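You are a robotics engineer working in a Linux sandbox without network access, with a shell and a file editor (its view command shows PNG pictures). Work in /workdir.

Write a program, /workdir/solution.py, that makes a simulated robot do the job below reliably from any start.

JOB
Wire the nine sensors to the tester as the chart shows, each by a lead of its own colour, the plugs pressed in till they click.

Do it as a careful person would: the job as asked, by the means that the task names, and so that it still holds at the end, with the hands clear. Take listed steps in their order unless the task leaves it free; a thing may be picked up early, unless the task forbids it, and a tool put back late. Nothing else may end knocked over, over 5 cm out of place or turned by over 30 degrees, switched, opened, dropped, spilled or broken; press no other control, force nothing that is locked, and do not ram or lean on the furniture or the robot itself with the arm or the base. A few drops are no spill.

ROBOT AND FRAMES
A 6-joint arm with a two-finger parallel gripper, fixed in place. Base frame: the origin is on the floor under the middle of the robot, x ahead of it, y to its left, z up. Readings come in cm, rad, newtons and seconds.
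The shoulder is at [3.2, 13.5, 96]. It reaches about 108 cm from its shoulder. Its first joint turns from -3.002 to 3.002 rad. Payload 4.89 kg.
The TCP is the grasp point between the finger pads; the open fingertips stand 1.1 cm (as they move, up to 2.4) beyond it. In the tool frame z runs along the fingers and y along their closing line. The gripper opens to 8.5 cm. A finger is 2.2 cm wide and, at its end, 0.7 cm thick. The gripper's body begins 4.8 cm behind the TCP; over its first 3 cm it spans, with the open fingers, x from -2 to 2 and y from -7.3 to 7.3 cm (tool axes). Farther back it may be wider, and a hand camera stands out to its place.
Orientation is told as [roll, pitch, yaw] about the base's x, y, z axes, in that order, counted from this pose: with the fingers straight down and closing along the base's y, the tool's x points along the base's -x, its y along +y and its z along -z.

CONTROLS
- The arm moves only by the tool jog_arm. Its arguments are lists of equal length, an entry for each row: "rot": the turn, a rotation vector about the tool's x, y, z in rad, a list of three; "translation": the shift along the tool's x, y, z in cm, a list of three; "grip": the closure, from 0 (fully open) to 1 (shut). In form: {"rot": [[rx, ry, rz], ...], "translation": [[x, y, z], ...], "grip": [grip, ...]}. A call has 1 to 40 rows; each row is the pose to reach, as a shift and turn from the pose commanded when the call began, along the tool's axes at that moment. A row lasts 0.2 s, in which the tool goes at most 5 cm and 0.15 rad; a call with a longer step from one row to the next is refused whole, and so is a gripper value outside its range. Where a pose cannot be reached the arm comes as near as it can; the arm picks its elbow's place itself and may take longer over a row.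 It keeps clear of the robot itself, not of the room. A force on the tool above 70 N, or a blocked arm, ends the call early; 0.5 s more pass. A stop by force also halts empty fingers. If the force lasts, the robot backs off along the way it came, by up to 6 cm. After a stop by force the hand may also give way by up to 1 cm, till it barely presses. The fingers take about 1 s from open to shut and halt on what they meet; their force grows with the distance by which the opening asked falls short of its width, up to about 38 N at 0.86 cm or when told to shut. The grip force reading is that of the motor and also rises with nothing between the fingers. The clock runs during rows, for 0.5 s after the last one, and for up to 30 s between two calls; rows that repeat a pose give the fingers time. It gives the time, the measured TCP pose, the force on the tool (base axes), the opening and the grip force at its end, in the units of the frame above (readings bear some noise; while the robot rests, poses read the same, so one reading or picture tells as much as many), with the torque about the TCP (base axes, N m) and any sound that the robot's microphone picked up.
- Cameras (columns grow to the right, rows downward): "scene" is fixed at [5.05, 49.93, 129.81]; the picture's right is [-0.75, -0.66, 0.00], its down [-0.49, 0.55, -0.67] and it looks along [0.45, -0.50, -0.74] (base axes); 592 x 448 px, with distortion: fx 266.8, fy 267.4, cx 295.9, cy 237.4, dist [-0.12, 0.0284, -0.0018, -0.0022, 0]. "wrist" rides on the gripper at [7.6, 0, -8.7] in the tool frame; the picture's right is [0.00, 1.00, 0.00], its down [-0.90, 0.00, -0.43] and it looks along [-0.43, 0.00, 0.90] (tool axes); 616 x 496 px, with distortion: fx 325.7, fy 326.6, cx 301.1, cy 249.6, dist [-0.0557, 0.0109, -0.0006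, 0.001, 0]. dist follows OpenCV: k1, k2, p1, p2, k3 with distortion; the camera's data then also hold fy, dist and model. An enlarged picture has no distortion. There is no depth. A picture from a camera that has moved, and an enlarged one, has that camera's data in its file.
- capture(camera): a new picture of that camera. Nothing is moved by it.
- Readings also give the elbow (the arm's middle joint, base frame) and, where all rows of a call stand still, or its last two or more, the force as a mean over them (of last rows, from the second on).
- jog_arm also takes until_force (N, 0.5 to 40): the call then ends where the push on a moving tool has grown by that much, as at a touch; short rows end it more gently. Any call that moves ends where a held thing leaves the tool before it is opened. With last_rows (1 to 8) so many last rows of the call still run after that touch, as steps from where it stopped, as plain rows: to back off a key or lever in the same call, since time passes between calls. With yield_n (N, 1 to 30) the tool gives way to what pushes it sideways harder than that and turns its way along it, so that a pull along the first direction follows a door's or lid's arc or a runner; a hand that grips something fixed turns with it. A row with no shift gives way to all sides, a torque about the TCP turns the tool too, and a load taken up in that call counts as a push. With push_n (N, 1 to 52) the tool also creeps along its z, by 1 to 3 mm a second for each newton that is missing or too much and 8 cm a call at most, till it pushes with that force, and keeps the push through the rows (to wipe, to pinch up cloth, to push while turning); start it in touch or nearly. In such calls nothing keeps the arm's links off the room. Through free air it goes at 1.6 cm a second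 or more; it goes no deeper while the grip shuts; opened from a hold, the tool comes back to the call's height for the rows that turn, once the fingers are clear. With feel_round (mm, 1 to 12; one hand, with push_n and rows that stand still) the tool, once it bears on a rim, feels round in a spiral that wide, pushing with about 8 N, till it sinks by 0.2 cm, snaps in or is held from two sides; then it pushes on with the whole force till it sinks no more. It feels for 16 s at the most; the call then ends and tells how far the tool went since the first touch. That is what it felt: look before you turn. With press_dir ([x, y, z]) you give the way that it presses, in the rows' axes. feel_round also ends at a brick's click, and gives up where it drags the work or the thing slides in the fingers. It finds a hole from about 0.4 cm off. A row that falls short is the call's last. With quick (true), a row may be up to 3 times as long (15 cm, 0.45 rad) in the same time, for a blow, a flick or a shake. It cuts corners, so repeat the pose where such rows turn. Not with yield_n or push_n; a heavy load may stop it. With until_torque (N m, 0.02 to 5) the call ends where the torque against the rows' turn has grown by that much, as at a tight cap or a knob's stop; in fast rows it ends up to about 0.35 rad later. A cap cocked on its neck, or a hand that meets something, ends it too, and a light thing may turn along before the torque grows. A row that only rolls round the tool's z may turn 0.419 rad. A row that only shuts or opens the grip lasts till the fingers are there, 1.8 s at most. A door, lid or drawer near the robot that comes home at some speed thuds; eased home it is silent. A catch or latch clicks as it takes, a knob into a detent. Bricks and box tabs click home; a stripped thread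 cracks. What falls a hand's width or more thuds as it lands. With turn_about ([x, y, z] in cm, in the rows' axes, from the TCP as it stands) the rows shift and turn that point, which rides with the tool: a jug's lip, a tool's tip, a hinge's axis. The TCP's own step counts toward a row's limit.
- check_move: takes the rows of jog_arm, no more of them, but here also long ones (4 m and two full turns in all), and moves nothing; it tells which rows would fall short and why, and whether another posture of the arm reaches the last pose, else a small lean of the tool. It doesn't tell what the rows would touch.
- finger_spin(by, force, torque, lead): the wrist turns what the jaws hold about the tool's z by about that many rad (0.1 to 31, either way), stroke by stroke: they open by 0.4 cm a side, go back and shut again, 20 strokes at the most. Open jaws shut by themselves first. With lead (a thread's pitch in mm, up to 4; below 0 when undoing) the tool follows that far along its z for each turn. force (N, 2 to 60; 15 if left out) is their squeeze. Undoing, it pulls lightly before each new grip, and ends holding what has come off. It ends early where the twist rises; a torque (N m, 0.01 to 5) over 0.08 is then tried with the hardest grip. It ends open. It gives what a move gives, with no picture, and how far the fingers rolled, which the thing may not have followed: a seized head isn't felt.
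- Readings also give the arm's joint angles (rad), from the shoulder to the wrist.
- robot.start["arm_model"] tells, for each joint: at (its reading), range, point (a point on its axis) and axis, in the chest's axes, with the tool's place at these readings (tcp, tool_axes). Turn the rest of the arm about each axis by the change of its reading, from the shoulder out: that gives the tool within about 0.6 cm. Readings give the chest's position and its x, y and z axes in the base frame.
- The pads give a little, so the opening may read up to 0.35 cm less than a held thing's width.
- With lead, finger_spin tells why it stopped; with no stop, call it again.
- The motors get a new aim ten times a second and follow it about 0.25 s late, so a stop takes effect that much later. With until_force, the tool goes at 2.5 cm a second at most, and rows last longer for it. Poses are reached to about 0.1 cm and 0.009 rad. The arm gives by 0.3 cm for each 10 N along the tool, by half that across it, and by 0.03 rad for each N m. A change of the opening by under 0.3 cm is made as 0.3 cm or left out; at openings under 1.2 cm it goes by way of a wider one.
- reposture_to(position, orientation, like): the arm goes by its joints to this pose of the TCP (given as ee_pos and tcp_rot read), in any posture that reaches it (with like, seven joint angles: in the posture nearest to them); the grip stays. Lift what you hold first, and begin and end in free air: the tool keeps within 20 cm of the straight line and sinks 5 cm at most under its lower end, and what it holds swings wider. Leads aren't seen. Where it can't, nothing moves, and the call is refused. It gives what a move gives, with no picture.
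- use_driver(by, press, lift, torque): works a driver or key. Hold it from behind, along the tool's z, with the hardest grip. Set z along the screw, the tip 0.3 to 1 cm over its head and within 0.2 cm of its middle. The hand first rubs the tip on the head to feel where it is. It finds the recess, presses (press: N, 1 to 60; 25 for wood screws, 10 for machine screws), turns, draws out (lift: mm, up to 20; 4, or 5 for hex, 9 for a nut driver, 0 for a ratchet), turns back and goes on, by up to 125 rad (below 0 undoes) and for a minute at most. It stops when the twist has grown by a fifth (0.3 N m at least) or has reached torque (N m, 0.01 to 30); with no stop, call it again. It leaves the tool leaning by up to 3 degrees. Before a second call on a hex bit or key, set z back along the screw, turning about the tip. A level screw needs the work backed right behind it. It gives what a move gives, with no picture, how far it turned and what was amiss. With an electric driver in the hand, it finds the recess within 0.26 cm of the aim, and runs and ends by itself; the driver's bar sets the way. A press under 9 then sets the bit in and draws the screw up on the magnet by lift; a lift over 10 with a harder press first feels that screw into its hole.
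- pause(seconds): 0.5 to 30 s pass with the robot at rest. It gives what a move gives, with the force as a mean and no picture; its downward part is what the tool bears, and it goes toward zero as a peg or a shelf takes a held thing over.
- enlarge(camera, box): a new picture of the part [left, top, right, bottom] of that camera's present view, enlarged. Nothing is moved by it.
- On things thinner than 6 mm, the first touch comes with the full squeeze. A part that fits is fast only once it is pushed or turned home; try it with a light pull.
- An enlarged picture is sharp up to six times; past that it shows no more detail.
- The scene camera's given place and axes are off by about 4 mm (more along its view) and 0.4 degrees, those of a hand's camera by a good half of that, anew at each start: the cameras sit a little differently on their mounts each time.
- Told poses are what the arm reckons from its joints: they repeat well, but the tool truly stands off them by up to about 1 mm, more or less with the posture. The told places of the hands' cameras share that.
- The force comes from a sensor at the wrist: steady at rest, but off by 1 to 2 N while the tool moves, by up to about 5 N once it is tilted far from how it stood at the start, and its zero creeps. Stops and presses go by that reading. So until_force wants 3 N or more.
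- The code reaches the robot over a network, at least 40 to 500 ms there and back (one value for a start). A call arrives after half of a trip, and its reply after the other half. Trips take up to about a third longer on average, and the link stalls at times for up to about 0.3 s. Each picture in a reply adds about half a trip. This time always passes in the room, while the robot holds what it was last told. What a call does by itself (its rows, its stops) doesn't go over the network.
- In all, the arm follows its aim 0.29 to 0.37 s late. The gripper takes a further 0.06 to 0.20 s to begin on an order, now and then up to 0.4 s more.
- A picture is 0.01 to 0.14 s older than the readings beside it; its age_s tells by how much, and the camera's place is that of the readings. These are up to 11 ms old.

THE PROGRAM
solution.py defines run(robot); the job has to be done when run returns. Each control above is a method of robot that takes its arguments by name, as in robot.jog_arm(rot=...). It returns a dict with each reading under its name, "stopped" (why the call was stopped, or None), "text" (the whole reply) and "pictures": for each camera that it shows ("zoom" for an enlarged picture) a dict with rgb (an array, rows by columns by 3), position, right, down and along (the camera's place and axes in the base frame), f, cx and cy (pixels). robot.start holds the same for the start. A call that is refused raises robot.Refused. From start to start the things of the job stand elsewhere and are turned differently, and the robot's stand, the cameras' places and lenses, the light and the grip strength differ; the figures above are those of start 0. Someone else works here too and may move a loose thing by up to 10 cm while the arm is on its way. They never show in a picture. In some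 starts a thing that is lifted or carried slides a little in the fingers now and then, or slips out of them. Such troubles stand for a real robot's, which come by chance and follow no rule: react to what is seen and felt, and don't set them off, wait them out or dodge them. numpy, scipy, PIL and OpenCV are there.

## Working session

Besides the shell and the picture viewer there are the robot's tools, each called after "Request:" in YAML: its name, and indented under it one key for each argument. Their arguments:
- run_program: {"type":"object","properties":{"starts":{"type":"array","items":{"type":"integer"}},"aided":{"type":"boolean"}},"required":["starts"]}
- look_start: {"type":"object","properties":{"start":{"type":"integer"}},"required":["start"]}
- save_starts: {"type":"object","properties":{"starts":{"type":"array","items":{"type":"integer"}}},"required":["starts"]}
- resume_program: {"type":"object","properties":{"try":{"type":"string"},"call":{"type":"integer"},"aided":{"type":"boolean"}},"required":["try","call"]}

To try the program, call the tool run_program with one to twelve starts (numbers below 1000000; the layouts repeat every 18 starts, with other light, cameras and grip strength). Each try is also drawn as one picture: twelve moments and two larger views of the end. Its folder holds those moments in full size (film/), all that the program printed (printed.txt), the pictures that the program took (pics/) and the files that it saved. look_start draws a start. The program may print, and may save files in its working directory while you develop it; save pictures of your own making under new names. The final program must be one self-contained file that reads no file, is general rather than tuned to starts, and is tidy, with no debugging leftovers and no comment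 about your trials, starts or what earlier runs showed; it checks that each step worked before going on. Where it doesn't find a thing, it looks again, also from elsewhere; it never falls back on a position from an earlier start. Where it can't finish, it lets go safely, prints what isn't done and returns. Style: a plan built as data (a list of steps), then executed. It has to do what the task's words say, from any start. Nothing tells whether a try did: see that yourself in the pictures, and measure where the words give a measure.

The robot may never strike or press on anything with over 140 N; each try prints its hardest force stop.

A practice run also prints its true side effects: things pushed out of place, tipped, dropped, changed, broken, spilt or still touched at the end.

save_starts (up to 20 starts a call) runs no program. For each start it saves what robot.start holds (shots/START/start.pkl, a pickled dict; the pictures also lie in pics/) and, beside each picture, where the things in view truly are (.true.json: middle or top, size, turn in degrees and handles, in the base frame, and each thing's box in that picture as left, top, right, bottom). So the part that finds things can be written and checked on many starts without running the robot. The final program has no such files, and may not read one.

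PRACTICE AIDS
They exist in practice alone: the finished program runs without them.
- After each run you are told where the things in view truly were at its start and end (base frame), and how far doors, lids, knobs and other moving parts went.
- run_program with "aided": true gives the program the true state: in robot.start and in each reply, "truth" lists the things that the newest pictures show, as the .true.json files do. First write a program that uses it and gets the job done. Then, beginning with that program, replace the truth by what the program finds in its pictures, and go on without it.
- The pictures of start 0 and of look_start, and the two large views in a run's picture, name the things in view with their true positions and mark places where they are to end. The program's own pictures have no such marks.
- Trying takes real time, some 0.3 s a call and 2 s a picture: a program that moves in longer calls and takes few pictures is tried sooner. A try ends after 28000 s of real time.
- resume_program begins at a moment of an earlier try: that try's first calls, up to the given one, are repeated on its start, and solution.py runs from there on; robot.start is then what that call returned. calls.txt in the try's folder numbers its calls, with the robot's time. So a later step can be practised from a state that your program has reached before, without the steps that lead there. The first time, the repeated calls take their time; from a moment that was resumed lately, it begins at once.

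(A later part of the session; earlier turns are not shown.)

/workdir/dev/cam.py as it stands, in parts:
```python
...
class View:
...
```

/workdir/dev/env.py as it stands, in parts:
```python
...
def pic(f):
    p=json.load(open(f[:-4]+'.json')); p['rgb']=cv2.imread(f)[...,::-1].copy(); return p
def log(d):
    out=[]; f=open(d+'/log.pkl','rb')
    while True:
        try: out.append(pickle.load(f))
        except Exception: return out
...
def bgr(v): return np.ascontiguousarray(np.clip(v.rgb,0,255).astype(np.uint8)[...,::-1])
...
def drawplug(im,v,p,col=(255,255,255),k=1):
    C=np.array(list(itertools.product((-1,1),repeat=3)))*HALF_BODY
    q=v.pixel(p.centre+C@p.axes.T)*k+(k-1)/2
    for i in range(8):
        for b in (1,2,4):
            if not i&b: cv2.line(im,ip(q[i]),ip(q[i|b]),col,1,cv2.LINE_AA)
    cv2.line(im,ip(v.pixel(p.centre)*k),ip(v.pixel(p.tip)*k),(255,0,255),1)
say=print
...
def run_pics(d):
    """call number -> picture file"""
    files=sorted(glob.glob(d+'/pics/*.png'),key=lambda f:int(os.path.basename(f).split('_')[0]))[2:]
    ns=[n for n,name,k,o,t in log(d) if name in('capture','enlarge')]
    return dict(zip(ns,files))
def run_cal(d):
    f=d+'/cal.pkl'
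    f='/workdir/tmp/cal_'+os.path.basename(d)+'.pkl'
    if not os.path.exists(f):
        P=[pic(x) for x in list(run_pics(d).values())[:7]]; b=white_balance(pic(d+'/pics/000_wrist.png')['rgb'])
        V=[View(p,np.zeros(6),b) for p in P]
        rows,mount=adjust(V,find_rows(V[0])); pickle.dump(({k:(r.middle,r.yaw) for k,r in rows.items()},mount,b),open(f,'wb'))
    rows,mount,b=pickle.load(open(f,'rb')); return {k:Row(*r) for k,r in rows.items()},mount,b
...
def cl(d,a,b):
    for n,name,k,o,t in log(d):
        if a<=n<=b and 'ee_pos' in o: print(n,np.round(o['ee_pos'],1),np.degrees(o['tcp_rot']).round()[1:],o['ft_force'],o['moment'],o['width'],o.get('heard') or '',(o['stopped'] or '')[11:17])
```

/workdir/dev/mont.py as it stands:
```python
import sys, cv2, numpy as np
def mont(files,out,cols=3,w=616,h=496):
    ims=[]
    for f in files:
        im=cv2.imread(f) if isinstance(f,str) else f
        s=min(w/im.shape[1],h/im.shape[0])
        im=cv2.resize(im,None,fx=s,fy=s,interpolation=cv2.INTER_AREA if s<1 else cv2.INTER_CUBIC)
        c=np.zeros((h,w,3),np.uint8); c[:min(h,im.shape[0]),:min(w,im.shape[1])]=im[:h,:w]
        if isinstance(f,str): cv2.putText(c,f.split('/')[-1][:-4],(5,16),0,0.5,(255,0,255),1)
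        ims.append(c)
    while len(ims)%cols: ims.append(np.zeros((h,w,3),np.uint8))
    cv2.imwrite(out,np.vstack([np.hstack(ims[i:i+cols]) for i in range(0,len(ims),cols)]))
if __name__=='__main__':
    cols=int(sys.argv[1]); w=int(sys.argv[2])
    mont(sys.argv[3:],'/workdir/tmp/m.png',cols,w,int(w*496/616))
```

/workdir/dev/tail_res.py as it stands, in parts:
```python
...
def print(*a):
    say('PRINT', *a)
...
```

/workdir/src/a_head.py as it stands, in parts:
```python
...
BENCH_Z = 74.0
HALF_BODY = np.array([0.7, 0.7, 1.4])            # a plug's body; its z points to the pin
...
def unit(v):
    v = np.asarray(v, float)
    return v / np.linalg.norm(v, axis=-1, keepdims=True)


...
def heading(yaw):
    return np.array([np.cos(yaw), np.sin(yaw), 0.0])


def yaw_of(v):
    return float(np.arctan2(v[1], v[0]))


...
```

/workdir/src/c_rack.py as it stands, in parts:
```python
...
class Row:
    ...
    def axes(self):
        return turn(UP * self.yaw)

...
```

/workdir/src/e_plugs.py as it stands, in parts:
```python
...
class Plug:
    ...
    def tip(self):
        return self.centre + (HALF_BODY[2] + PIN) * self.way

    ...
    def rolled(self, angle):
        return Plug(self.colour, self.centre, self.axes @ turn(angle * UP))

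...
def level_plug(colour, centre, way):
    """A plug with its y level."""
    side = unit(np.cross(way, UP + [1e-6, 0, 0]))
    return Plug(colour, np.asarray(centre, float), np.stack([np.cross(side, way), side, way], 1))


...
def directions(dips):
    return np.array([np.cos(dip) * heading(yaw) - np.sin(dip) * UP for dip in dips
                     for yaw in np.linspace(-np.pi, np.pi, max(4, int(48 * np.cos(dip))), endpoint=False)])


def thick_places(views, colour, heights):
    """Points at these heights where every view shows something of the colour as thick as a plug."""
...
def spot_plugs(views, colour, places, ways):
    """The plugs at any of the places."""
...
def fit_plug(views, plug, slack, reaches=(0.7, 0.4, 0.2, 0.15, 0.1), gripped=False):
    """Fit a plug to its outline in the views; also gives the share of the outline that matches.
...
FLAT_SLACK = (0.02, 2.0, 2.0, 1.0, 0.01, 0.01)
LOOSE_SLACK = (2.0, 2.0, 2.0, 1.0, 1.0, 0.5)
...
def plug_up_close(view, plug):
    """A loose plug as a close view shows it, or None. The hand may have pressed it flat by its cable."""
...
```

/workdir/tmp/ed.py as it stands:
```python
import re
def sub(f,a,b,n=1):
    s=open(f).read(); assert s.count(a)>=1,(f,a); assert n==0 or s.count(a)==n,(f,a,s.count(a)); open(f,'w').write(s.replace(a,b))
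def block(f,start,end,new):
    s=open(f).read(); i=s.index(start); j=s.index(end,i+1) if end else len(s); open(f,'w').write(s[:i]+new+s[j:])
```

View /workdir/tmp/m.png

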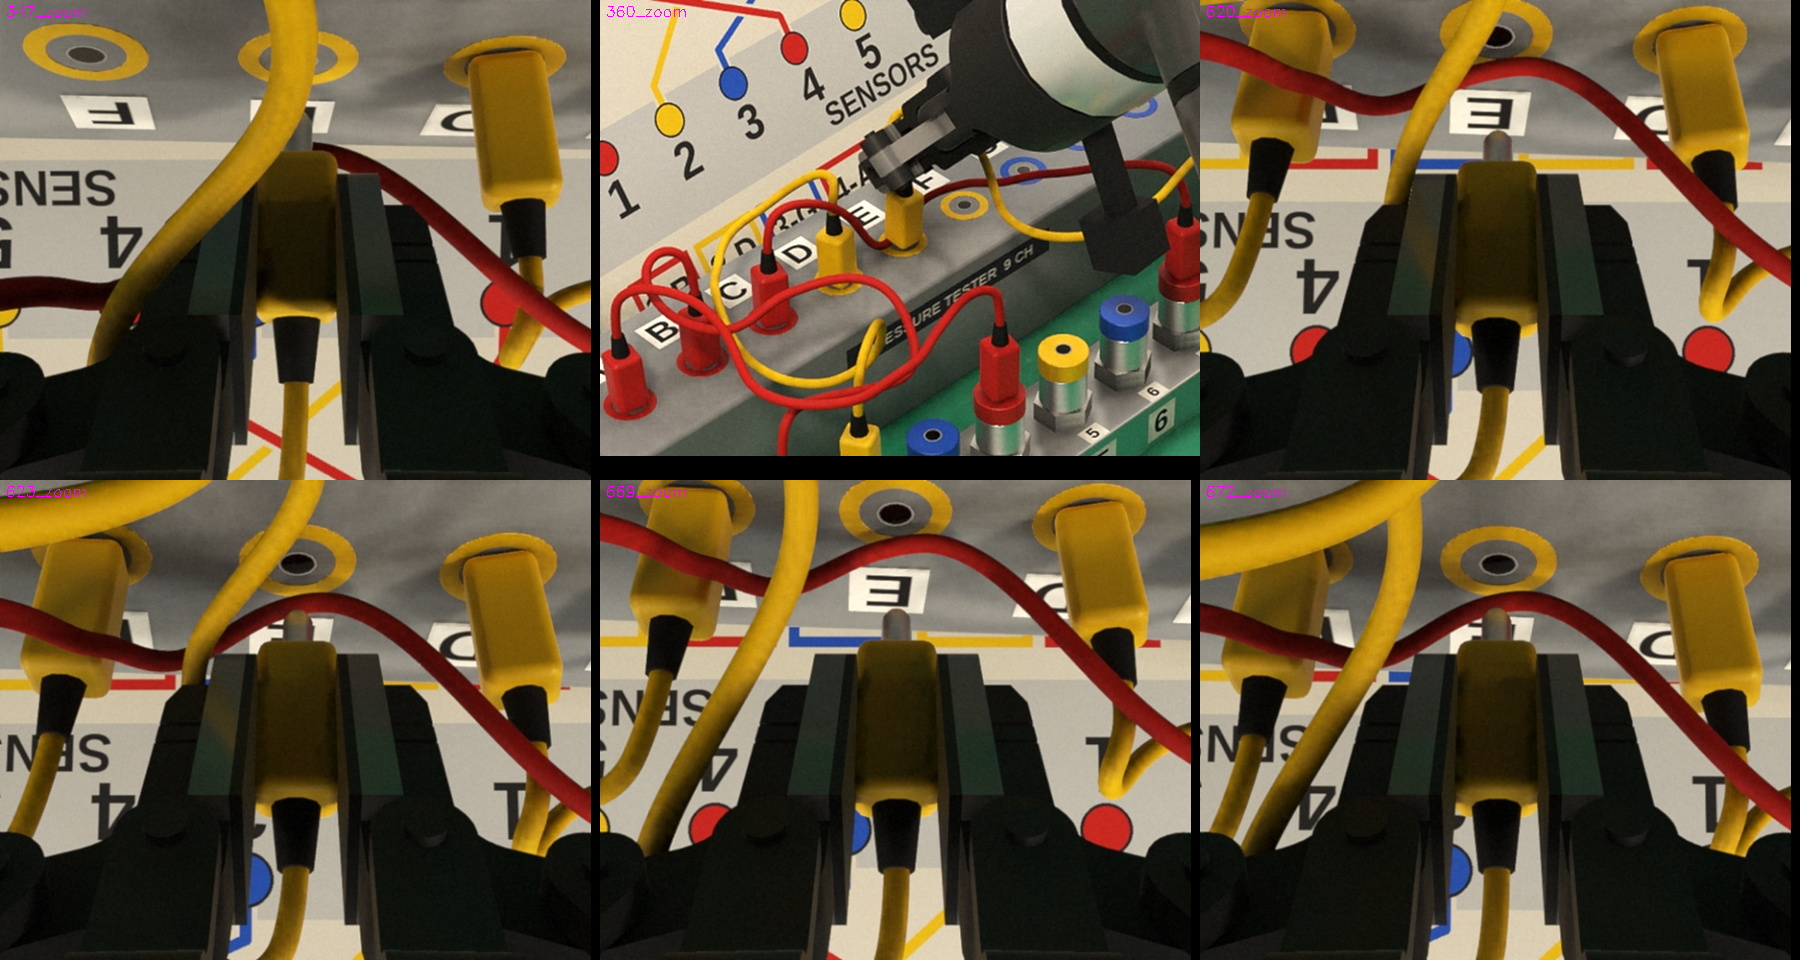

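```bash
cd /workdir && cat src/e_plugs.py
```

```text
# ---------------------------------------------------------------- plugs

CABLE_TINT = {"red": -0.02, "yellow": 0.25, "blue": 0.1}     # a thin cable blurs into the green
FINGER_ROW = 0.03      # the fingers hide the wrist picture below this slope from its axis


@dataclass
class Plug:
    """A plug's body: z points to the pin, y along the line on which fingers close on it."""
    colour: str
    centre: np.ndarray
    axes: np.ndarray
    measured: bool = False      # whether it was seen clearly between the fingers

    @property
    def way(self):
        return self.axes[:, 2]

    @property
    def tip(self):
        return self.centre + (HALF_BODY[2] + PIN) * self.way

    @property
    def tail(self):
        return self.centre - (HALF_BODY[2] + BOOT) * self.way

    @property
    def lean(self):
        """In the tool's frame: 0 if it lies across the fingers, a right angle if it points along them."""
        return float(np.arctan2(self.way[2], self.way[0]))

    @property
    def fit_to_press(self):
        """In the tool's frame: whether the hand would stay off a socket while the plug goes home in it."""
        return 0.65 < self.lean < 1.6 and -0.6 < (PAD_CORNER - self.centre) @ self.way < HALF_BODY[2] - 0.05

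    def matches(self, other):
        """Whether the two are sightings of one plug."""
        return self.colour == other.colour and np.linalg.norm([self.tip - other.tip, self.tail - other.tail]) < 1.6

    def rolled(self, angle):
        return Plug(self.colour, self.centre, self.axes @ turn(angle * UP))

    def carried(self, pose):
        """The plug, given in the tool's frame, in the base frame."""
        return Plug(self.colour, pose[0] + pose[1] @ self.centre, pose[1] @ self.axes)

    def seen_from(self, pose):
        """The plug, given in the base frame, in the tool's frame."""
        return Plug(self.colour, (self.centre - pose[0]) @ pose[1], pose[1].T @ self.axes)


def level_plug(colour, centre, way):
    """A plug with its y level."""
    side = unit(np.cross(way, UP + [1e-6, 0, 0]))
    return Plug(colour, np.asarray(centre, float), np.stack([np.cross(side, way), side, way], 1))


def plug_in_hand(colour, lean, centre=BETWEEN_PADS):
    """A plug between the fingers, in the tool's frame."""
    return Plug(colour, np.multiply(centre, [1, 0, 1]), turn([0, np.pi / 2 - lean, 0]))


def seated_plug(colour, mouth):
    return level_plug(colour, mouth + HALF_BODY[2] * UP, -UP)


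def above_fingers(view, points, margin=25):
    c = (points - view.position) @ view.axes
    return view.shows(points, margin) & (c[..., 1] < FINGER_ROW * c[..., 2])


def directions(dips):
    return np.array([np.cos(dip) * heading(yaw) - np.sin(dip) * UP for dip in dips
                     for yaw in np.linspace(-np.pi, np.pi, max(4, int(48 * np.cos(dip))), endpoint=False)])


def thick_places(views, colour, heights):
    """Points at these heights where every view shows something of the colour as thick as a plug."""
    places = None
    for view in views:
        depth = cv2.distanceTransform((view.tint(colour) > 0.2).astype(np.uint8), cv2.DIST_L2, 5)
        if places is None:
            pixels = np.argwhere(depth > 2.5)[:, ::-1]
            places = np.vstack([view.at_height(pixels, height) for height in heights])
        away = (places - view.position) @ view.axes[:, 2]
        places = places[view.sample(depth, places) * away / view.focal[0] > 0.5]
    grain = np.array([0.2, 0.2, 0.01])
    return np.unique(np.round(places / grain), axis=0) * grain


def likeness(view, colour, places, ways):
    """How much a view looks like a plug at each place, pointing each way: a body, a black boot, a bare pin."""
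    light, green = view.rgb.max(2), view.tint("green") > 0.25
    dark = np.clip(1.4 - 2.2 * light / (np.median(light[green]) if green.any() else 150), 0, 1)
    member = np.clip(view.tint(colour) / 0.2 - 0.5, 0, 1)
    sides = unit(np.cross(ways, (places - view.position)[:, None]))

    def probe(image, along, across):
        return view.sample(image, np.array([places[:, None] + a * ways + b * sides for a in along for b in across]))

    body = probe(member, (-1.2, -0.6, 0, 0.6, 1.2), (-0.5, 0.5)).mean(0)
    boot = probe(dark * (1 - member), (-1.8, -2.0, -2.2), (0,))
    cord = probe(member, (-2.8,), (-0.1, 0.1)).max(0)
    pin = probe(np.maximum(member, dark), (1.9, 2.3, 2.8), (-0.4, 0, 0.4)).mean(0)
    flanks = probe(np.maximum(member, dark), (-2.1,), (-0.75, 0.75)).mean(0)
    beside = probe(member, (-0.8, 0.8), (-1.1, 1.1)).mean(0)
    score = 2 * body + (boot.max(0) + boot.mean(0)) / 2 + 0.4 * cord - 0.6 * pin - 0.4 * flanks - 0.4 * beside
    return score * (body > 0.75) * (boot.max(0) > 0.3)


def spot_plugs(views, colour, places, ways):
    """The plugs at any of the places."""
    if not len(places):
        return []
    score = np.vstack([np.mean([likeness(view, colour, some, ways) for view in views], 0)
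                       for some in np.array_split(places, 1 + len(places) * len(ways) // 50000)])
    found = []
    while score.max() > 2.0:
        at, way = np.unravel_index(score.argmax(), score.shape)
        found.append(level_plug(colour, places[at], ways[way]))
        score[np.all(np.abs((places - places[at]) @ found[-1].axes) < [2.0, 1.2, 2.2], 1)] = 0
    return found


def plug_parts():
    """Points on the plug's convex parts, from the cable to the pin."""
    def rings(*profile):
        return np.vstack([radius * directions([0])[::2] + z * UP for radius, z in profile])

    ball = directions(np.radians(np.arange(-84, 90, 12)))[1::2]
    end = HALF_BODY[2]
    return {"cable": rings((0.2, -end - BOOT - 0.6), (0.2, -end - BOOT)),
            "boot": rings((0.283, -end - BOOT), (0.387, -end)),
            "body": np.copysign([0.47, 0.47, end - BODY_ROUNDING], ball) + BODY_ROUNDING * ball,
            "pin": rings((0.25, end), (0.25, end + PIN - 0.25), (0.13, end + PIN))}


PLUG_PARTS = plug_parts()


def outline(view, plug, names):
    """Points, in the plug's frame, on the visible outline of these parts, and its normals in the picture."""
    eye = (view.position - plug.centre) @ plug.way
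    points, normals, nearer = [], [], []
    depth = {name: max(eye - part[:, 2].max(), part[:, 2].min() - eye) for name, part in PLUG_PARTS.items()}
    for name in sorted(depth, key=depth.get):
        part = PLUG_PARTS[name]
        pixels = view.pixel(plug.centre + part @ plug.axes.T).astype(np.float32)
        hull = cv2.convexHull(pixels, returnPoints=False).ravel()
        if name in names:
            loop = np.append(hull, hull[0])
            sides = np.diff(pixels[loop], axis=0)
            lengths = np.append(0, np.cumsum(np.linalg.norm(sides, axis=1)))
            marks = np.arange(1.0, lengths[-1], 2.0)
            rim = np.stack([np.interp(marks, lengths, column[loop]) for column in (*part.T, *pixels.T)], 1)
            free = np.array([all(cv2.pointPolygonTest(cover, tuple(pixel), True) < -2.0 for cover in nearer)
                             for pixel in rim[:, 3:]], bool)
            points.append(rim[free, :3])
            normals.append(unit(sides[np.searchsorted(lengths, marks[free]) - 1])[:, ::-1] * [1, -1])
        nearer.append(pixels[hull])
    return np.vstack(points), np.vstack(normals)


def outline_edges(view, plug, reach, gripped=False):
    """Outline points, their normals, and the pixels of the picture's edges within reach of them.

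    A wide search finds where the body's colour ends; a narrow one the steepest change."""
    wide = reach > 0.15
    points, normals = outline(view, plug, ("body",) if wide else ("cable", "boot", "body"))
    usable = points[:, 2] > -HALF_BODY[2] - BOOT - 0.01
    if gripped:
        usable &= np.abs(points[:, 2]) > HALF_BODY[2] - BODY_ROUNDING
    points, normals = points[usable], normals[usable]
    steps = np.linspace(-1, 1, 41) * max(reach * view.scale(plug.centre), 2.0)
    base = view.pixel(plug.centre + points @ plug.axes.T)
    profile = sample(view.smooth, base[:, None] + normals[:, None] * steps[:, None])
    if wide:
        middle = (profile[:, :6].mean(1) + profile[:, -6:].mean(1)) / 2
        member = tint(profile, plug.colour) > np.clip(tint(middle, plug.colour), 0.05, 0.3)[:, None]
        edge = np.argmax(np.cumsum(2.0 * member - 1, 1), 1)
        good = member.any(1)
    else:
        blurred = ndimage.gaussian_filter1d(profile, 0.6 / (steps[1] - steps[0]), 1)
        change = np.linalg.norm(np.diff(blurred, axis=1), axis=2)
        edge = change.argmax(1)
        good = change.max(1) > 2.5 * (steps[1] - steps[0])
    good &= (edge > 0) & (edge < len(steps) - 2)
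    pixels = base + normals * (steps[edge] + (steps[1] - steps[0]) / 2)[:, None]
    return points[good], normals[good], pixels[good], len(points)


def fit_plug(views, plug, slack, reaches=(0.7, 0.4, 0.2, 0.15, 0.1), gripped=False):
    """Fit a plug to its outline in the views; also gives the share of the outline that matches.

    slack is how far the plug may be off along and about its own axes."""
    def moved(x):
        return Plug(plug.colour, plug.centre + plug.axes @ x[:3], plug.axes @ turn(x[3:]))

    def misses(x):
        body = moved(x)
        return np.concatenate([np.sum((pixels - view.pixel(body.centre + points @ body.axes.T)) * normals, 1)
                               / view.scale(plug.centre) for view, (points, normals, pixels, _) in zip(views, edges)])

    x, stiffness = np.zeros(6), np.diag(np.asarray(slack, float) ** -2)
    for reach in reaches:
        edges = [outline_edges(view, moved(x), reach, gripped) for view in views]
        for _ in range(4):
            gaps = misses(x)
            slopes = np.stack([(misses(x + 1e-4 * e) - gaps) / 1e-4 for e in np.eye(6)], 1)
            weighted = slopes.T / (1 + (gaps / (reach / 4)) ** 2) / (reach / 2) ** 2
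            x = x - np.linalg.solve(weighted @ slopes + stiffness, weighted @ gaps + stiffness @ x)
    return moved(x), np.sum(np.abs(misses(x)) < 0.6 * reaches[-1]) / max(sum(e[3] for e in edges), 1)


FLAT_SLACK = (0.02, 2.0, 2.0, 1.0, 0.01, 0.01)
LOOSE_SLACK = (2.0, 2.0, 2.0, 1.0, 1.0, 0.5)
UPRIGHT_SLACK = (0.15, 0.15, 1.0, 0.1, 0.1, 1.0)


def lying_plugs(view, in_sight):
    """The plugs that lie flat on the bench. in_sight tells which places count."""
    found = []
    green = (view.tint("green") > 0.25).astype(np.float32)
    for colour in COLOURS:
        places = thick_places([view], colour, [BENCH_Z + HALF_BODY[0]])
        on_bench = view.sample(green, places[:, None] + 2.5 * directions([0])).mean(1) > 0.2
        for plug in spot_plugs([view], colour, places[on_bench & in_sight(view, places)], directions([0])):
            plug, match = fit_plug([view], plug, FLAT_SLACK)
            found += [plug] * bool(match > 0.5)
    return found


def plugs_in_space(views, colour, heights, dips, allowed):
    """The plugs of a colour that all the views show, however they lie. allowed tells which places count."""
    places = thick_places(views, colour, heights)
    fits = []
    for plug in spot_plugs(views, colour, places[allowed(places)], directions(dips)):
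        rolled = (fit_plug(views, plug.rolled(roll), LOOSE_SLACK) for roll in (0, 0.5, -0.5))
        fits.append(max(rolled, key=lambda fit: fit[1]))
    say("  fits", [(plug.centre, round(match, 2)) for plug, match in fits])
    return [plug for plug, match in fits if match > 0.6 and allowed(plug.centre)]


def plug_up_close(view, plug):
    """A loose plug as a close view shows it, or None. The hand may have pressed it flat by its cable."""
    way = heading(yaw_of(plug.way))
    flat = level_plug(plug.colour, [*plug.centre[:2], BENCH_Z + HALF_BODY[0]], way)
    best, best_match = fit_plug([view], flat, FLAT_SLACK)
    say("  flat", best_match)
    for start in (plug, best.rolled(0.5), best.rolled(-0.5)):
        if best_match < 0.85:
            seen, match = fit_plug([view], start, LOOSE_SLACK)
            if match - 0.1 > best_match and min(seen.tip[2], seen.centre[2] - 0.4) > BENCH_Z - 0.1:
                best, best_match = seen, match - 0.1
    say("  close", best_match)
    return best if best_match > 0.62 else None


def gripped_plug(view, pose, guess, roll):
    """Where the plug sits between the fingers, in the tool's frame, or None if the view does not tell.

    Cables in front of the plug can mimic its edges, so only a much better match overrules the guess."""
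    known = plug_in_hand(guess.colour, guess.lean, guess.centre)
    _, kept = fit_plug([view], known.rolled(roll).carried(pose), (0.01, 0.1, 0.01, 0.02, 0.003, 0.01),
                       (0.1, 0.06, 0.04), gripped=True)
    best, best_match = guess if kept > 0.72 else None, np.clip(0.6 + 0.4 * kept, 0.85, 0.93)
    leans = sorted(np.arange(-0.1, 1.6, 0.2), key=lambda lean: abs(lean - guess.lean))
    starts = [known] + [plug_in_hand(guess.colour, lean) for lean in leans]
    for shift, start in itertools.product((0, -0.8, 0.8, -1.5, 1.5), starts):
        plug = Plug(guess.colour, start.centre + shift * start.way, start.axes).rolled(roll).carried(pose)
        plug, _ = fit_plug([view], plug, (0.01, 0.1, 1.0, 0.01, 0.01, 0.01), (0.5, 0.25), gripped=True)
        plug, match = fit_plug([view], plug, (9, 9, 9, 0.02, 9, 0.01), (0.15, 0.1, 0.06, 0.04), gripped=True)
        plug = plug.seen_from(pose)
        shifted = guess.measured and kept > 0.55 and np.linalg.norm(plug.centre - guess.centre) > 0.13
        if match > max(best_match, 0.97 * shifted):
            best, best_match = plug, match
        if max(best_match, kept) > 0.95:
            break
    say("  held", best and (best.centre, round(np.degrees(best.lean), 1).item()), best_match, kept)
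    return best and replace(best, measured=guess.measured or max(best_match, kept) > 0.95)


def joined(view, plug, other):
    """Whether a cable runs from one plug to the other, as far as the view can tell."""
    cable = np.uint8(view.tint(plug.colour) > CABLE_TINT[plug.colour])
    patches = cv2.connectedComponents(cv2.dilate(cable, disc(0.5 * view.scale(plug.centre))))[1]
    ends = ndimage.map_coordinates(patches, view.pixel([plug.tail, other.tail]).T[::-1], order=0)
    return ends[0] == ends[1] != 0


def covered(view, mouth, colour):
    """Whether a cable of another colour lies where a plug's body is to stand."""
    foot = mouth + 0.2 * UP + np.vstack([radius * directions([0]) for radius in (0.7, 0.9)])
    return any(np.mean(view.sample(view.tint(other), foot) > 0.25) > 0.1 for other in COLOURS if other != colour)


def stands(view, plug):
    """Whether a view clearly shows an upright plug about there."""
    body = plug.centre + list(itertools.product((-0.4, 0.4), (-0.4, 0.4), (0.3, 0.7, 1.1)))
    fits = (fit_plug([view], plug.rolled(roll), UPRIGHT_SLACK, (0.15, 0.15, 0.1)) for roll in (0, 0.5, -0.5))
    return (above_fingers(view, plug.tail, 10) and np.mean(view.sample(view.tint(plug.colour), body) > 0.2) > 0.75
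            and any(match > 0.58 for _, match in fits))


def rise_of(views, seated):
    """How much higher the views show a plug than it would stand if seated; infinite if they do not show it."""
    views = [view for view in views if stands(view, seated)]
    if len(views) < 3:
        return np.inf
    fits = []
    for rise, roll in itertools.product((0, 0.35), (0, 0.5, -0.5)):
        start = replace(seated, centre=seated.centre + rise * UP).rolled(roll)
        plug, match = fit_plug(views, start, UPRIGHT_SLACK, (0.15, 0.15, 0.1, 0.06))
        fits.append((plug.centre[2] - seated.centre[2], match))
    return max(fits, key=lambda fit: fit[1] - 0.2 * fit[0])[0]
```

```bash
cd /workdir && python3 dev/brief.py runs/048_start62 runs/048_start65 runs/048_start69 | grep -E "==|!|X<|RISES s" | cut -c1-900; grep -n "def eye_pixel" -A48 src/c_rack.py
```

```text
== runs/048_start62
[232] 1-B c-1: P60 h59 -.3 * y90/125 M<260>(22 -2 t14 d27 r-1) P55 !<265>not_where_it_was. M<275>(12 -5 t23 d24 r-9) P55 !<280>not_where_it_was. M<290>(7 -4 t28 d29 r2) !<293>not_where_it_was. M<303>(8 -1 t34 d15 r-0) <307>UNPLUGGED h60 -.6 * y90/117 M<327>(18 -3 t18) P50 P50 h49 y-126/1 -.5 *
[520] 6-J c1: P0/c5 h-0 RG h63 -.2 * y-90/-125 M<560>(23 -1 t-12) P50 h53 y94 -.6 * <605>RISES s4:0.14 <607>PRINT All nine sensors are wired.  end ['607', '1766', '2505']
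== runs/048_start65
[176] 1-B c-1: P60 h59 -.5 * y90/125 M<204>(21 -2 t15 d30 r-2) P55 !<209>not_where_it_was. M<219>(13 -5 t25 d24 r-7) P55 P45/c3 P45/c2 h44 y-88/2 -.3 *
[442] 9-H c0: P45/c4 P45/c5 h71 X<452> R R R R R R R R R !<469>the_hand_is_caught. X<471> R R R
[496] 9-H c-1: P60 h85 * y75/117 M<524>(16 -2 t110) P-30/c6 h-30 RG h11 RG h4 RG h-10 !<553>badly_in_the_fingers. M<563>(18 5 t90 d1 r-58) P45/c3 h44 y81/2 -.4 *
[588] 6-J c1: P0/c5 h-0 RG h63 -.5 * y-90/-125 M<628>(23 -1 t-13) P50 h52 y79 -.6 * <673>RISES s5:0.38 h- h- -.5 * <713>RISES <715>PRINT All nine sensors are wired.  end ['715', '1978', '3069']
== runs/048_start69
[18] 3-G c-1: P60 h59 -.6 * y75/117 M<46>(15 -3 t20 d13 r2) P15/c5 h26 RG h47 RG h62 RG h74 !<73>badly_in_the_fingers. M<83>(6 4 t70 d33 r6) P50 h47 y-102/2 X<92> !<92>is_in_the_way. M<107>(14 2 t-78) P55 P50 !<116>not_where_it_was. M<126>(14 3 t-92) <130>UNPLUGGED h60 -.6 * y75/117 M<150>(14 -2 t-132 d-4 r-50) P55 h58 y93 h- h- -.4 *
67:def eye_pixel(view, place, kind, colour):
68-    """The exact pixel of the socket that is near a place, from the inner edge of its ring, or None."""
69-    angles = np.linspace(0, 2 * np.pi, 32, endpoint=False)
70-    spokes = np.stack([np.cos(angles), np.sin(angles), 0 * angles], 1)
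71-    if not view.shows(place + 1.3 * spokes).all():
72-        return None
73-    image, radius = view.tint(colour), EYE_RADIUS[kind]
74-    steps = np.arange(-1.0, 1.01, 0.1)
75-    tries = place + np.array([[x, y, 0] for x in steps for y in steps])
76-    ring = view.sample(image, tries[:, None] + (radius + 0.22) * spokes[::2])
77-    inside = view.sample(image, tries[:, None] + (radius - 0.22) * spokes[::2])
78-    place = tries[np.argmax(np.quantile(ring, 0.15, axis=1) - inside.mean(1))]
79-    radii = np.arange(radius - 0.3, radius + 0.3, 0.01)
80-    for _ in range(3):
81-        profile = view.sample(image, place + spokes[:, None] * radii[:, None])
82-        low, high = np.median(profile[:, :10]), np.median(profile.max(1))
83-        edge = radii[np.argmax(profile > (low + high) / 2, 1)]
84-        place = place + 2 * (edge[:, None] * spokes).mean(0)
85-    if high - low < 0.1 or edge.std() > 0.05 or abs(edge.mean() - radius) > 0.18:
86-        return None
87-    return view.pixel(place)
88-
89-
90-def socket_sightings(view, rows):
91-    """(kind, index, pixel) of every socket that the view shows clearly."""
92-    found = [(kind, index, eye_pixel(view, row.socket(index), kind, colour))
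93-             for kind, row in rows.items() for index, colour in enumerate(ROW_COLOURS[kind])]
94-    return [sighting for sighting in found if sighting[2] is not None]
95-
96-
97-def adjust(views, rows):
98-    """Fit both rows and the camera's mount to the sockets seen from several poses."""
99-    sightings = [socket_sightings(view, rows) for view in views]
100-    if any(sum(sum(s[0] == kind for s in seen) >= 3 for seen in sightings) < 3 for kind in rows):
101-        raise Trouble("the sockets were not seen from enough sides")
102-
103-    def unpack(x):
104-        return {kind: Row(x[6 + 4 * k:9 + 4 * k], x[9 + 4 * k]) for k, kind in enumerate(rows)}
105-
106-    def misses(x):
107-        sockets = {kind: row.socket(np.arange(9)) for kind, row in unpack(x).items()}
108-        out = [x[:3] / 0.3, x[3:6] / 0.006]
109-        for view, seen in zip(views, sightings):
110-            view.remount(x[:6])
111-            if seen:
112-                out.append((view.pixel([sockets[k][i] for k, i, _ in seen]) - [p for _, _, p in seen]).ravel())
113-        return np.concatenate(out)
114-
115-    start = np.concatenate([np.zeros(6)] + [[*row.middle, row.yaw] for row in rows.values()])
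```

```bash
cd /workdir && python3 - <<'E'
exec(open('/workdir/dev/env.py').read())
d='runs/048_start62'
F=run_pics(d)
ns=[n for n in F if 250<n<276]; print(ns)
cl(d,258,268)
mont([F[n] for n in ns[1:10]],'tmp/m.png',3,600,480)
E
```

```text
[256, 258, 260, 263, 265, 266, 271, 273, 275]
259 [ 73.4  14.2 106.6] [6. 0.] [0.1, -0.5, -0.3] [0.06, 0.01, -0.02] 2.6  
261 [59.4 23.5 85.2] [ 28. -41.] [-0.3, -0.2, 1.3] [-0.02, -0.09, 0.0] 3.8  
262 [59.4 23.5 79.2] [ 28. -41.] [-0.7, 0.7, 1.8] [-0.16, -0.16, 0.03] 3.8  
264 [61.1 22.2 78.6] [ 50. -38.] [-2.2, 1.0, 2.2] [-0.25, -0.35, -0.04] 3.8  
267 [61.1 22.2 78.6] [ 50. -38.] [-2.1, 0.9, 2.3] [-0.25, -0.35, -0.06] 3.8  
268 [63.5 20.5 81.2] [ 50. -38.] [-1.5, 0.5, 1.9] [-0.17, -0.26, -0.05] 3.8  
```

View /workdir/tmp/m.png

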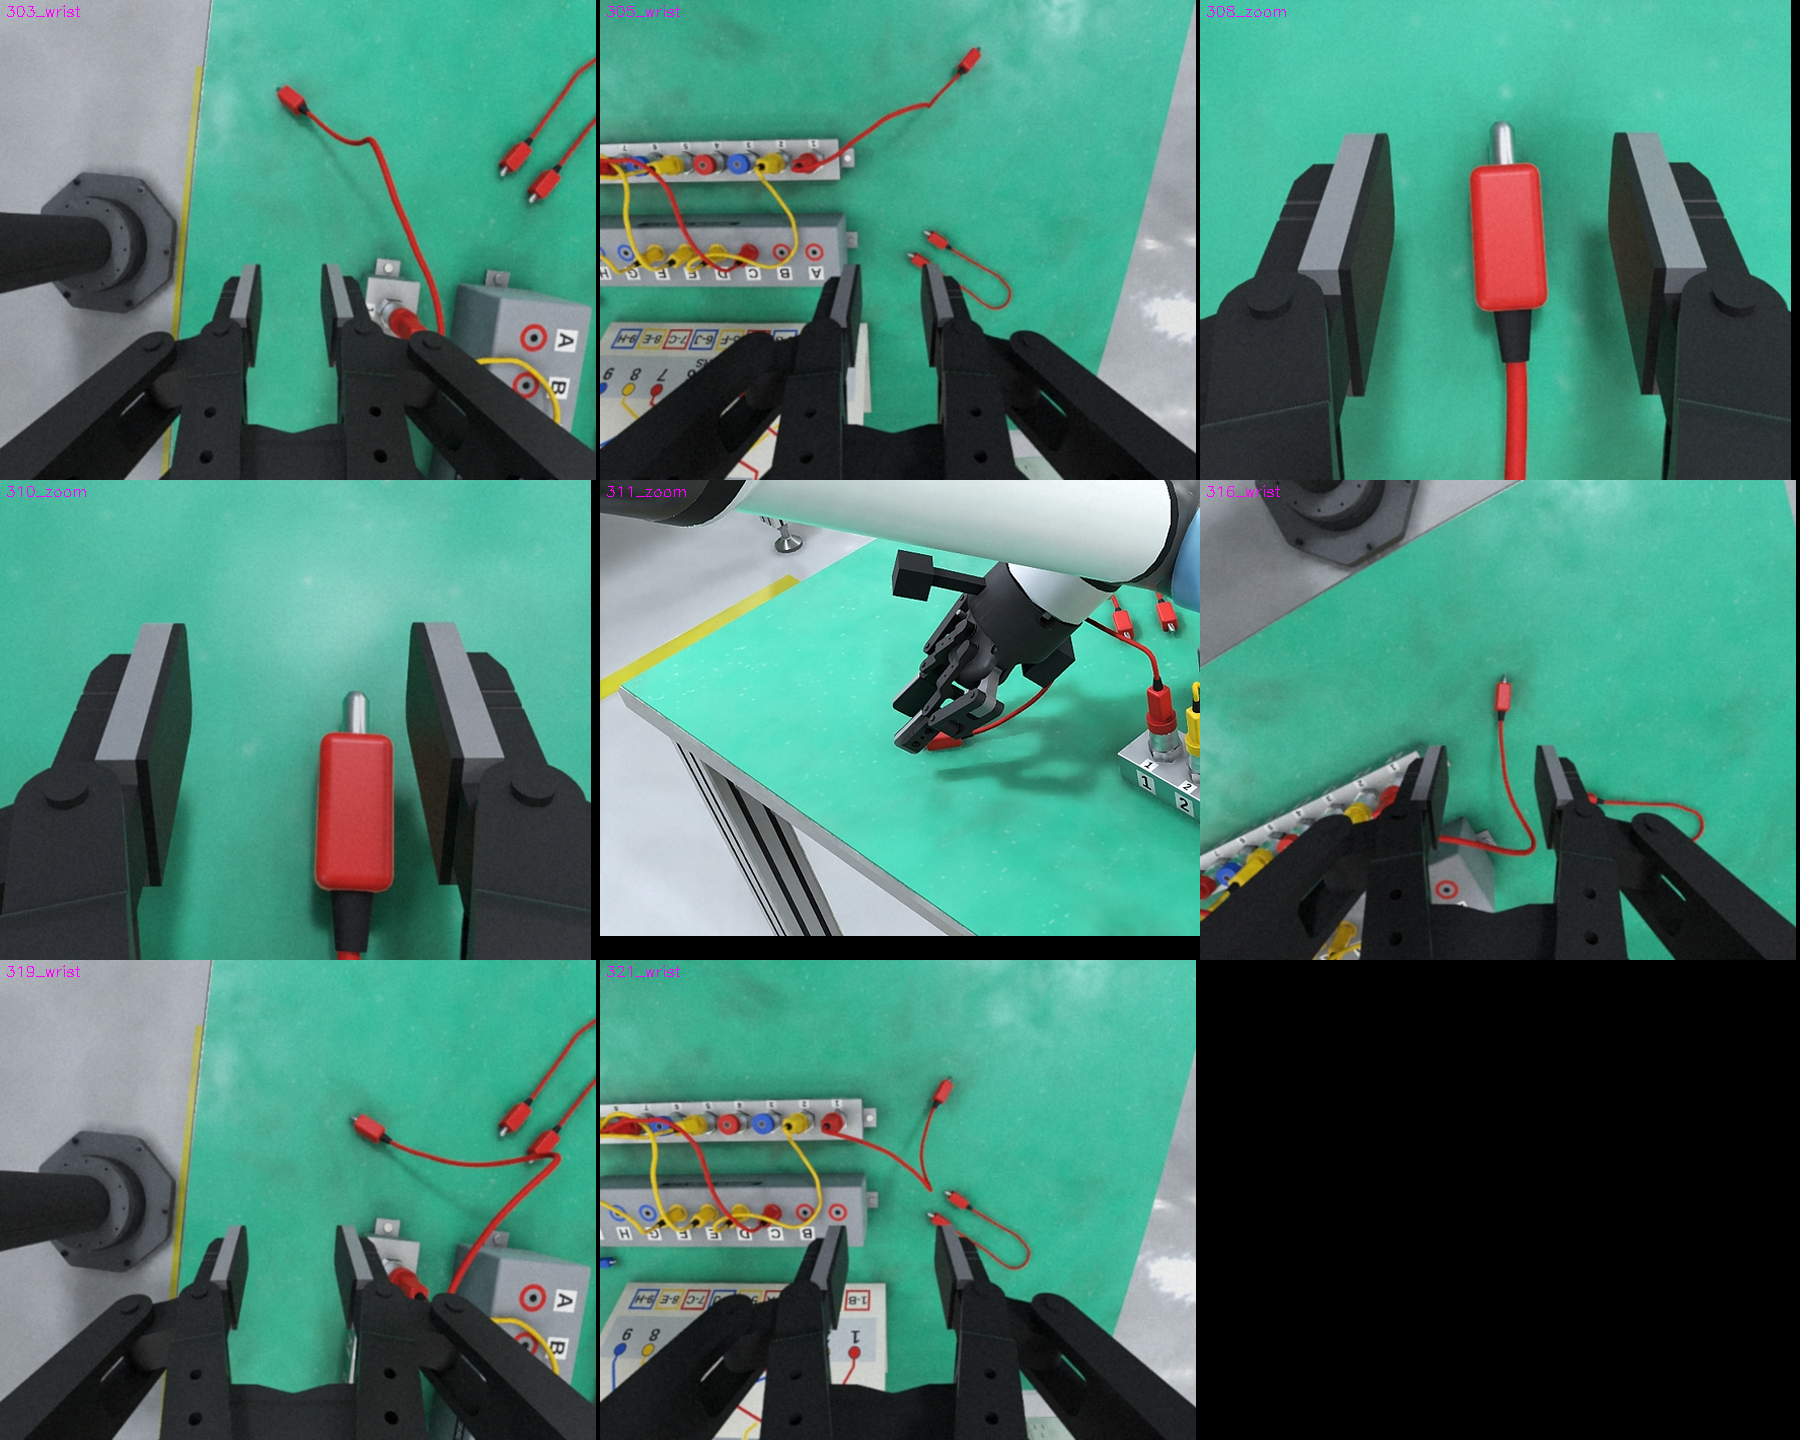

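```bash
cd /workdir && grep -l "not where it was" keep/*/say.txt | xargs grep -B4 "not where it was" | cut -c1-170 | head -70; cat dev/log.py
```

```text
keep/048_start62/say.txt- 263   772  1054   close 0.94
keep/048_start62/say.txt- 263   772  1054 pick 55.0 0.16 0.47 [-10.78  34.45  -5.93] [-0.79  0.61 -0.  ]
keep/048_start62/say.txt- 265   774  1059   flat 0.56
keep/048_start62/say.txt- 265   774  1059   close 0.56
keep/048_start62/say.txt: 265   774  1059 PRINT Another attempt at 1-B: the plug is not where it was.
--
keep/048_start62/say.txt- 278   805  1092   close 1.0
keep/048_start62/say.txt- 278   805  1092 pick 55.0 0.12 0.45 [-2.94 28.68 -5.95] [-0.81  0.58  0.  ]
keep/048_start62/say.txt- 280   808  1097   flat 0.48
keep/048_start62/say.txt- 280   808  1097   close 0.48
keep/048_start62/say.txt: 280   808  1097 PRINT Another attempt at 1-B: the plug is not where it was.
keep/048_start62/say.txt- 288   826  1119   fits [(array([70.03, 12.84, 75.42]), np.float64(0.98))]
keep/048_start62/say.txt- 290   831  1122   MATE along 6.73 front -4.16 turn 28.49 dip 29.45 roll 2.05
keep/048_start62/say.txt- 293   838  1129   flat 0.52
keep/048_start62/say.txt- 293   838  1129   close 0.52
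keep/048_start62/say.txt: 293   838  1129 PRINT Another attempt at 1-B: the plug is not where it was.
--
keep/048_start65/say.txt- 207   562   767   close 0.9
keep/048_start65/say.txt- 207   562   767 pick 55.0 0.21 0.67 [-10.37  34.63  -5.27] [-0.83  0.46 -0.3 ]
keep/048_start65/say.txt- 209   565   771   flat 0.3
keep/048_start65/say.txt- 209   565   771   close 0.3
keep/048_start65/say.txt: 209   565   771 PRINT Another attempt at 1-B: the plug is not where it was.
--
keep/048_start69/say.txt- 112   280   460   close 1.0
keep/048_start69/say.txt- 112   280   460 pick 50.0 0.0 0.85 [-8.93 19.99 -5.89] [1. 0. 0.]
keep/048_start69/say.txt- 116   296   473   flat 0.49
keep/048_start69/say.txt- 116   296   473   close 0.53
keep/048_start69/say.txt: 116   296   473 PRINT Another attempt at 3-G: the plug is not where it was.


import pickle as _pickle, time as _time
np.set_printoptions(precision=2, suppress=True, linewidth=200)
class Logged:
    def __init__(s, robot):
        s.r = robot; s.start = robot.start; s.Refused = robot.Refused; s.n = 0
        s.f = open('log.pkl', 'wb'); s.t0 = _time.time(); s.dump('start', {}, robot.start)
    def dump(s, name, k, o):
        o = dict(o); s.clock = o.get('clock', s.__dict__.get('clock', 0))
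        o['pictures'] = {c: {a: (b if a != 'rgb' else None) for a, b in p.items()} for c, p in (o.get('pictures') or {}).items()}
        _pickle.dump((s.n, name, k, o, _time.time() - s.t0), s.f); s.f.flush()
    def __getattr__(s, name):
        def call(**k):
            if _time.time() - s.t0 > 5400 and name == 'jog_arm': raise RuntimeError('dev time limit')
            o = getattr(s.r, name)(**k); s.n += 1; s.dump(name, k, o); return o
        return call
```

```bash
cd /workdir && python3 - <<'E'
import sys; sys.path.insert(0,'tmp')
from ed import *
block('src/e_plugs.py','def plug_up_close','def gripped_plug','''def plug_up_close(view, plug):
    """A loose plug as a close view shows it, or None. The hand may have shifted it or pressed it flat by its cable."""
    flat = level_plug(plug.colour, [*plug.centre[:2], BENCH_Z + HALF_BODY[0]], heading(yaw_of(plug.way)))
    places = thick_places([view], plug.colour, flat.centre[2:])
    nearby = spot_plugs([view], plug.colour, places, directions([0]))
    for guess in [flat] + sorted(nearby, key=lambda other: np.linalg.norm(other.centre - flat.centre)):
        best, best_match = fit_plug([view], guess, FLAT_SLACK)
        say("  flat", best_match)
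        shifted = replace(plug, centre=plug.centre + guess.centre - flat.centre)
        for start in (shifted, best.rolled(0.5), best.rolled(-0.5)):
            if best_match < 0.85:
                seen, match = fit_plug([view], start, LOOSE_SLACK)
                if match - 0.1 > best_match and min(seen.tip[2], seen.centre[2] - 0.4) > BENCH_Z - 0.1:
                    best, best_match = seen, match - 0.1
        say("  close", best_match)
        if best_match > 0.62:
            return best
    return None


''')
E
cat > tmp/u1.py <<'E'
exec(open('/workdir/dev/env.py').read())
ims=[]
for d,n,loc,way,col in (('keep/048_start62',265,[-10.78,34.45,-5.93],[-0.79,0.61,0],'red'),('keep/048_start62',280,[-2.94,28.68,-5.95],[-0.81,0.58,0],'red'),('keep/048_start65',209,[-10.37,34.63,-5.27],[-0.83,0.46,-0.3],'red'),('keep/048_start69',116,[-8.93,19.99,-5.89],[1,0,0],'blue'),('keep/048_start62',293,None,[-0.8,0.4,-0.45],'red')):
    rows,mount,b=run_cal(d); v=View(pic(run_pics(d)[n]),mount,b)
    c=rows['sensor'].middle+rows['sensor'].axes@loc if loc else np.array([70.03,12.84,75.42])
    p=level_plug(col,c,unit(way)); t=time.time(); s=plug_up_close(v,p); t=time.time()-t
    T=[x for m,_,_,o,_ in log(d) if m==n for x in o['truth'] if 'plug' in x['name'] and np.linalg.norm(x['centre']-c)<6]
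    print(d,n,t,s and (s.centre,s.way),[(x['centre'],x['tilt']) for x in T],c)
    im=bgr(v); drawplug(im,v,p,(0,0,0))
    if s: drawplug(im,v,s)
    ims.append(im)
mont(ims,'tmp/m.png',3,500,400)
E
python3 tmp/u1.py
```

```text
  flat 0.47719298245614034
  close 0.47719298245614034
  flat 0.9967741935483871
  close 0.9967741935483871
keep/048_start62 265 0.14741158485412598 (array([62.01, 22.84, 74.7 ]), array([-0.76,  0.65,  0.  ])) [([62.1, 22.7, 74.7], 90)] [59.68 23.39 74.69]
  flat 0.5543859649122806
  close 0.5543859649122806
  flat 0.8736059479553904
  close 0.8736059479553904
keep/048_start62 280 0.12763381004333496 (array([64.85, 16.71, 74.7 ]), array([-0.73,  0.68, -0.01])) [([64.9, 16.7, 74.8], 86)] [67.52 17.62 74.67]
  flat 0.28619528619528617
  close 0.28619528619528617
keep/048_start65 209 0.1136922836303711 None [([72.6, 32.0, 74.8], 88)] [70.17 33.63 75.34]
  flat 0.47840531561461797
  close 0.4921052631578947
  flat 0.717607973421927
  close 0.717607973421927
keep/048_start69 116 0.21599340438842773 (array([71.4 , 18.19, 74.7 ]), array([0.92, 0.4 , 0.  ])) [([68.7, 14.0, 74.7], 90), ([67.6, 21.7, 74.7], 90), ([71.5, 18.1, 74.7], 90)] [71.59 19.04 74.66]
  flat 0.5703422053231939
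  close 0.5703422053231939
  flat 0.7777777777777778
  close 0.7777777777777778
keep/048_start62 293 0.20434999465942383 (array([67.25, 11.84, 74.71]), array([-0.86,  0.52, -0.01])) [([67.3, 11.9, 74.9], 80)] [70.03 12.84 75.42]
```

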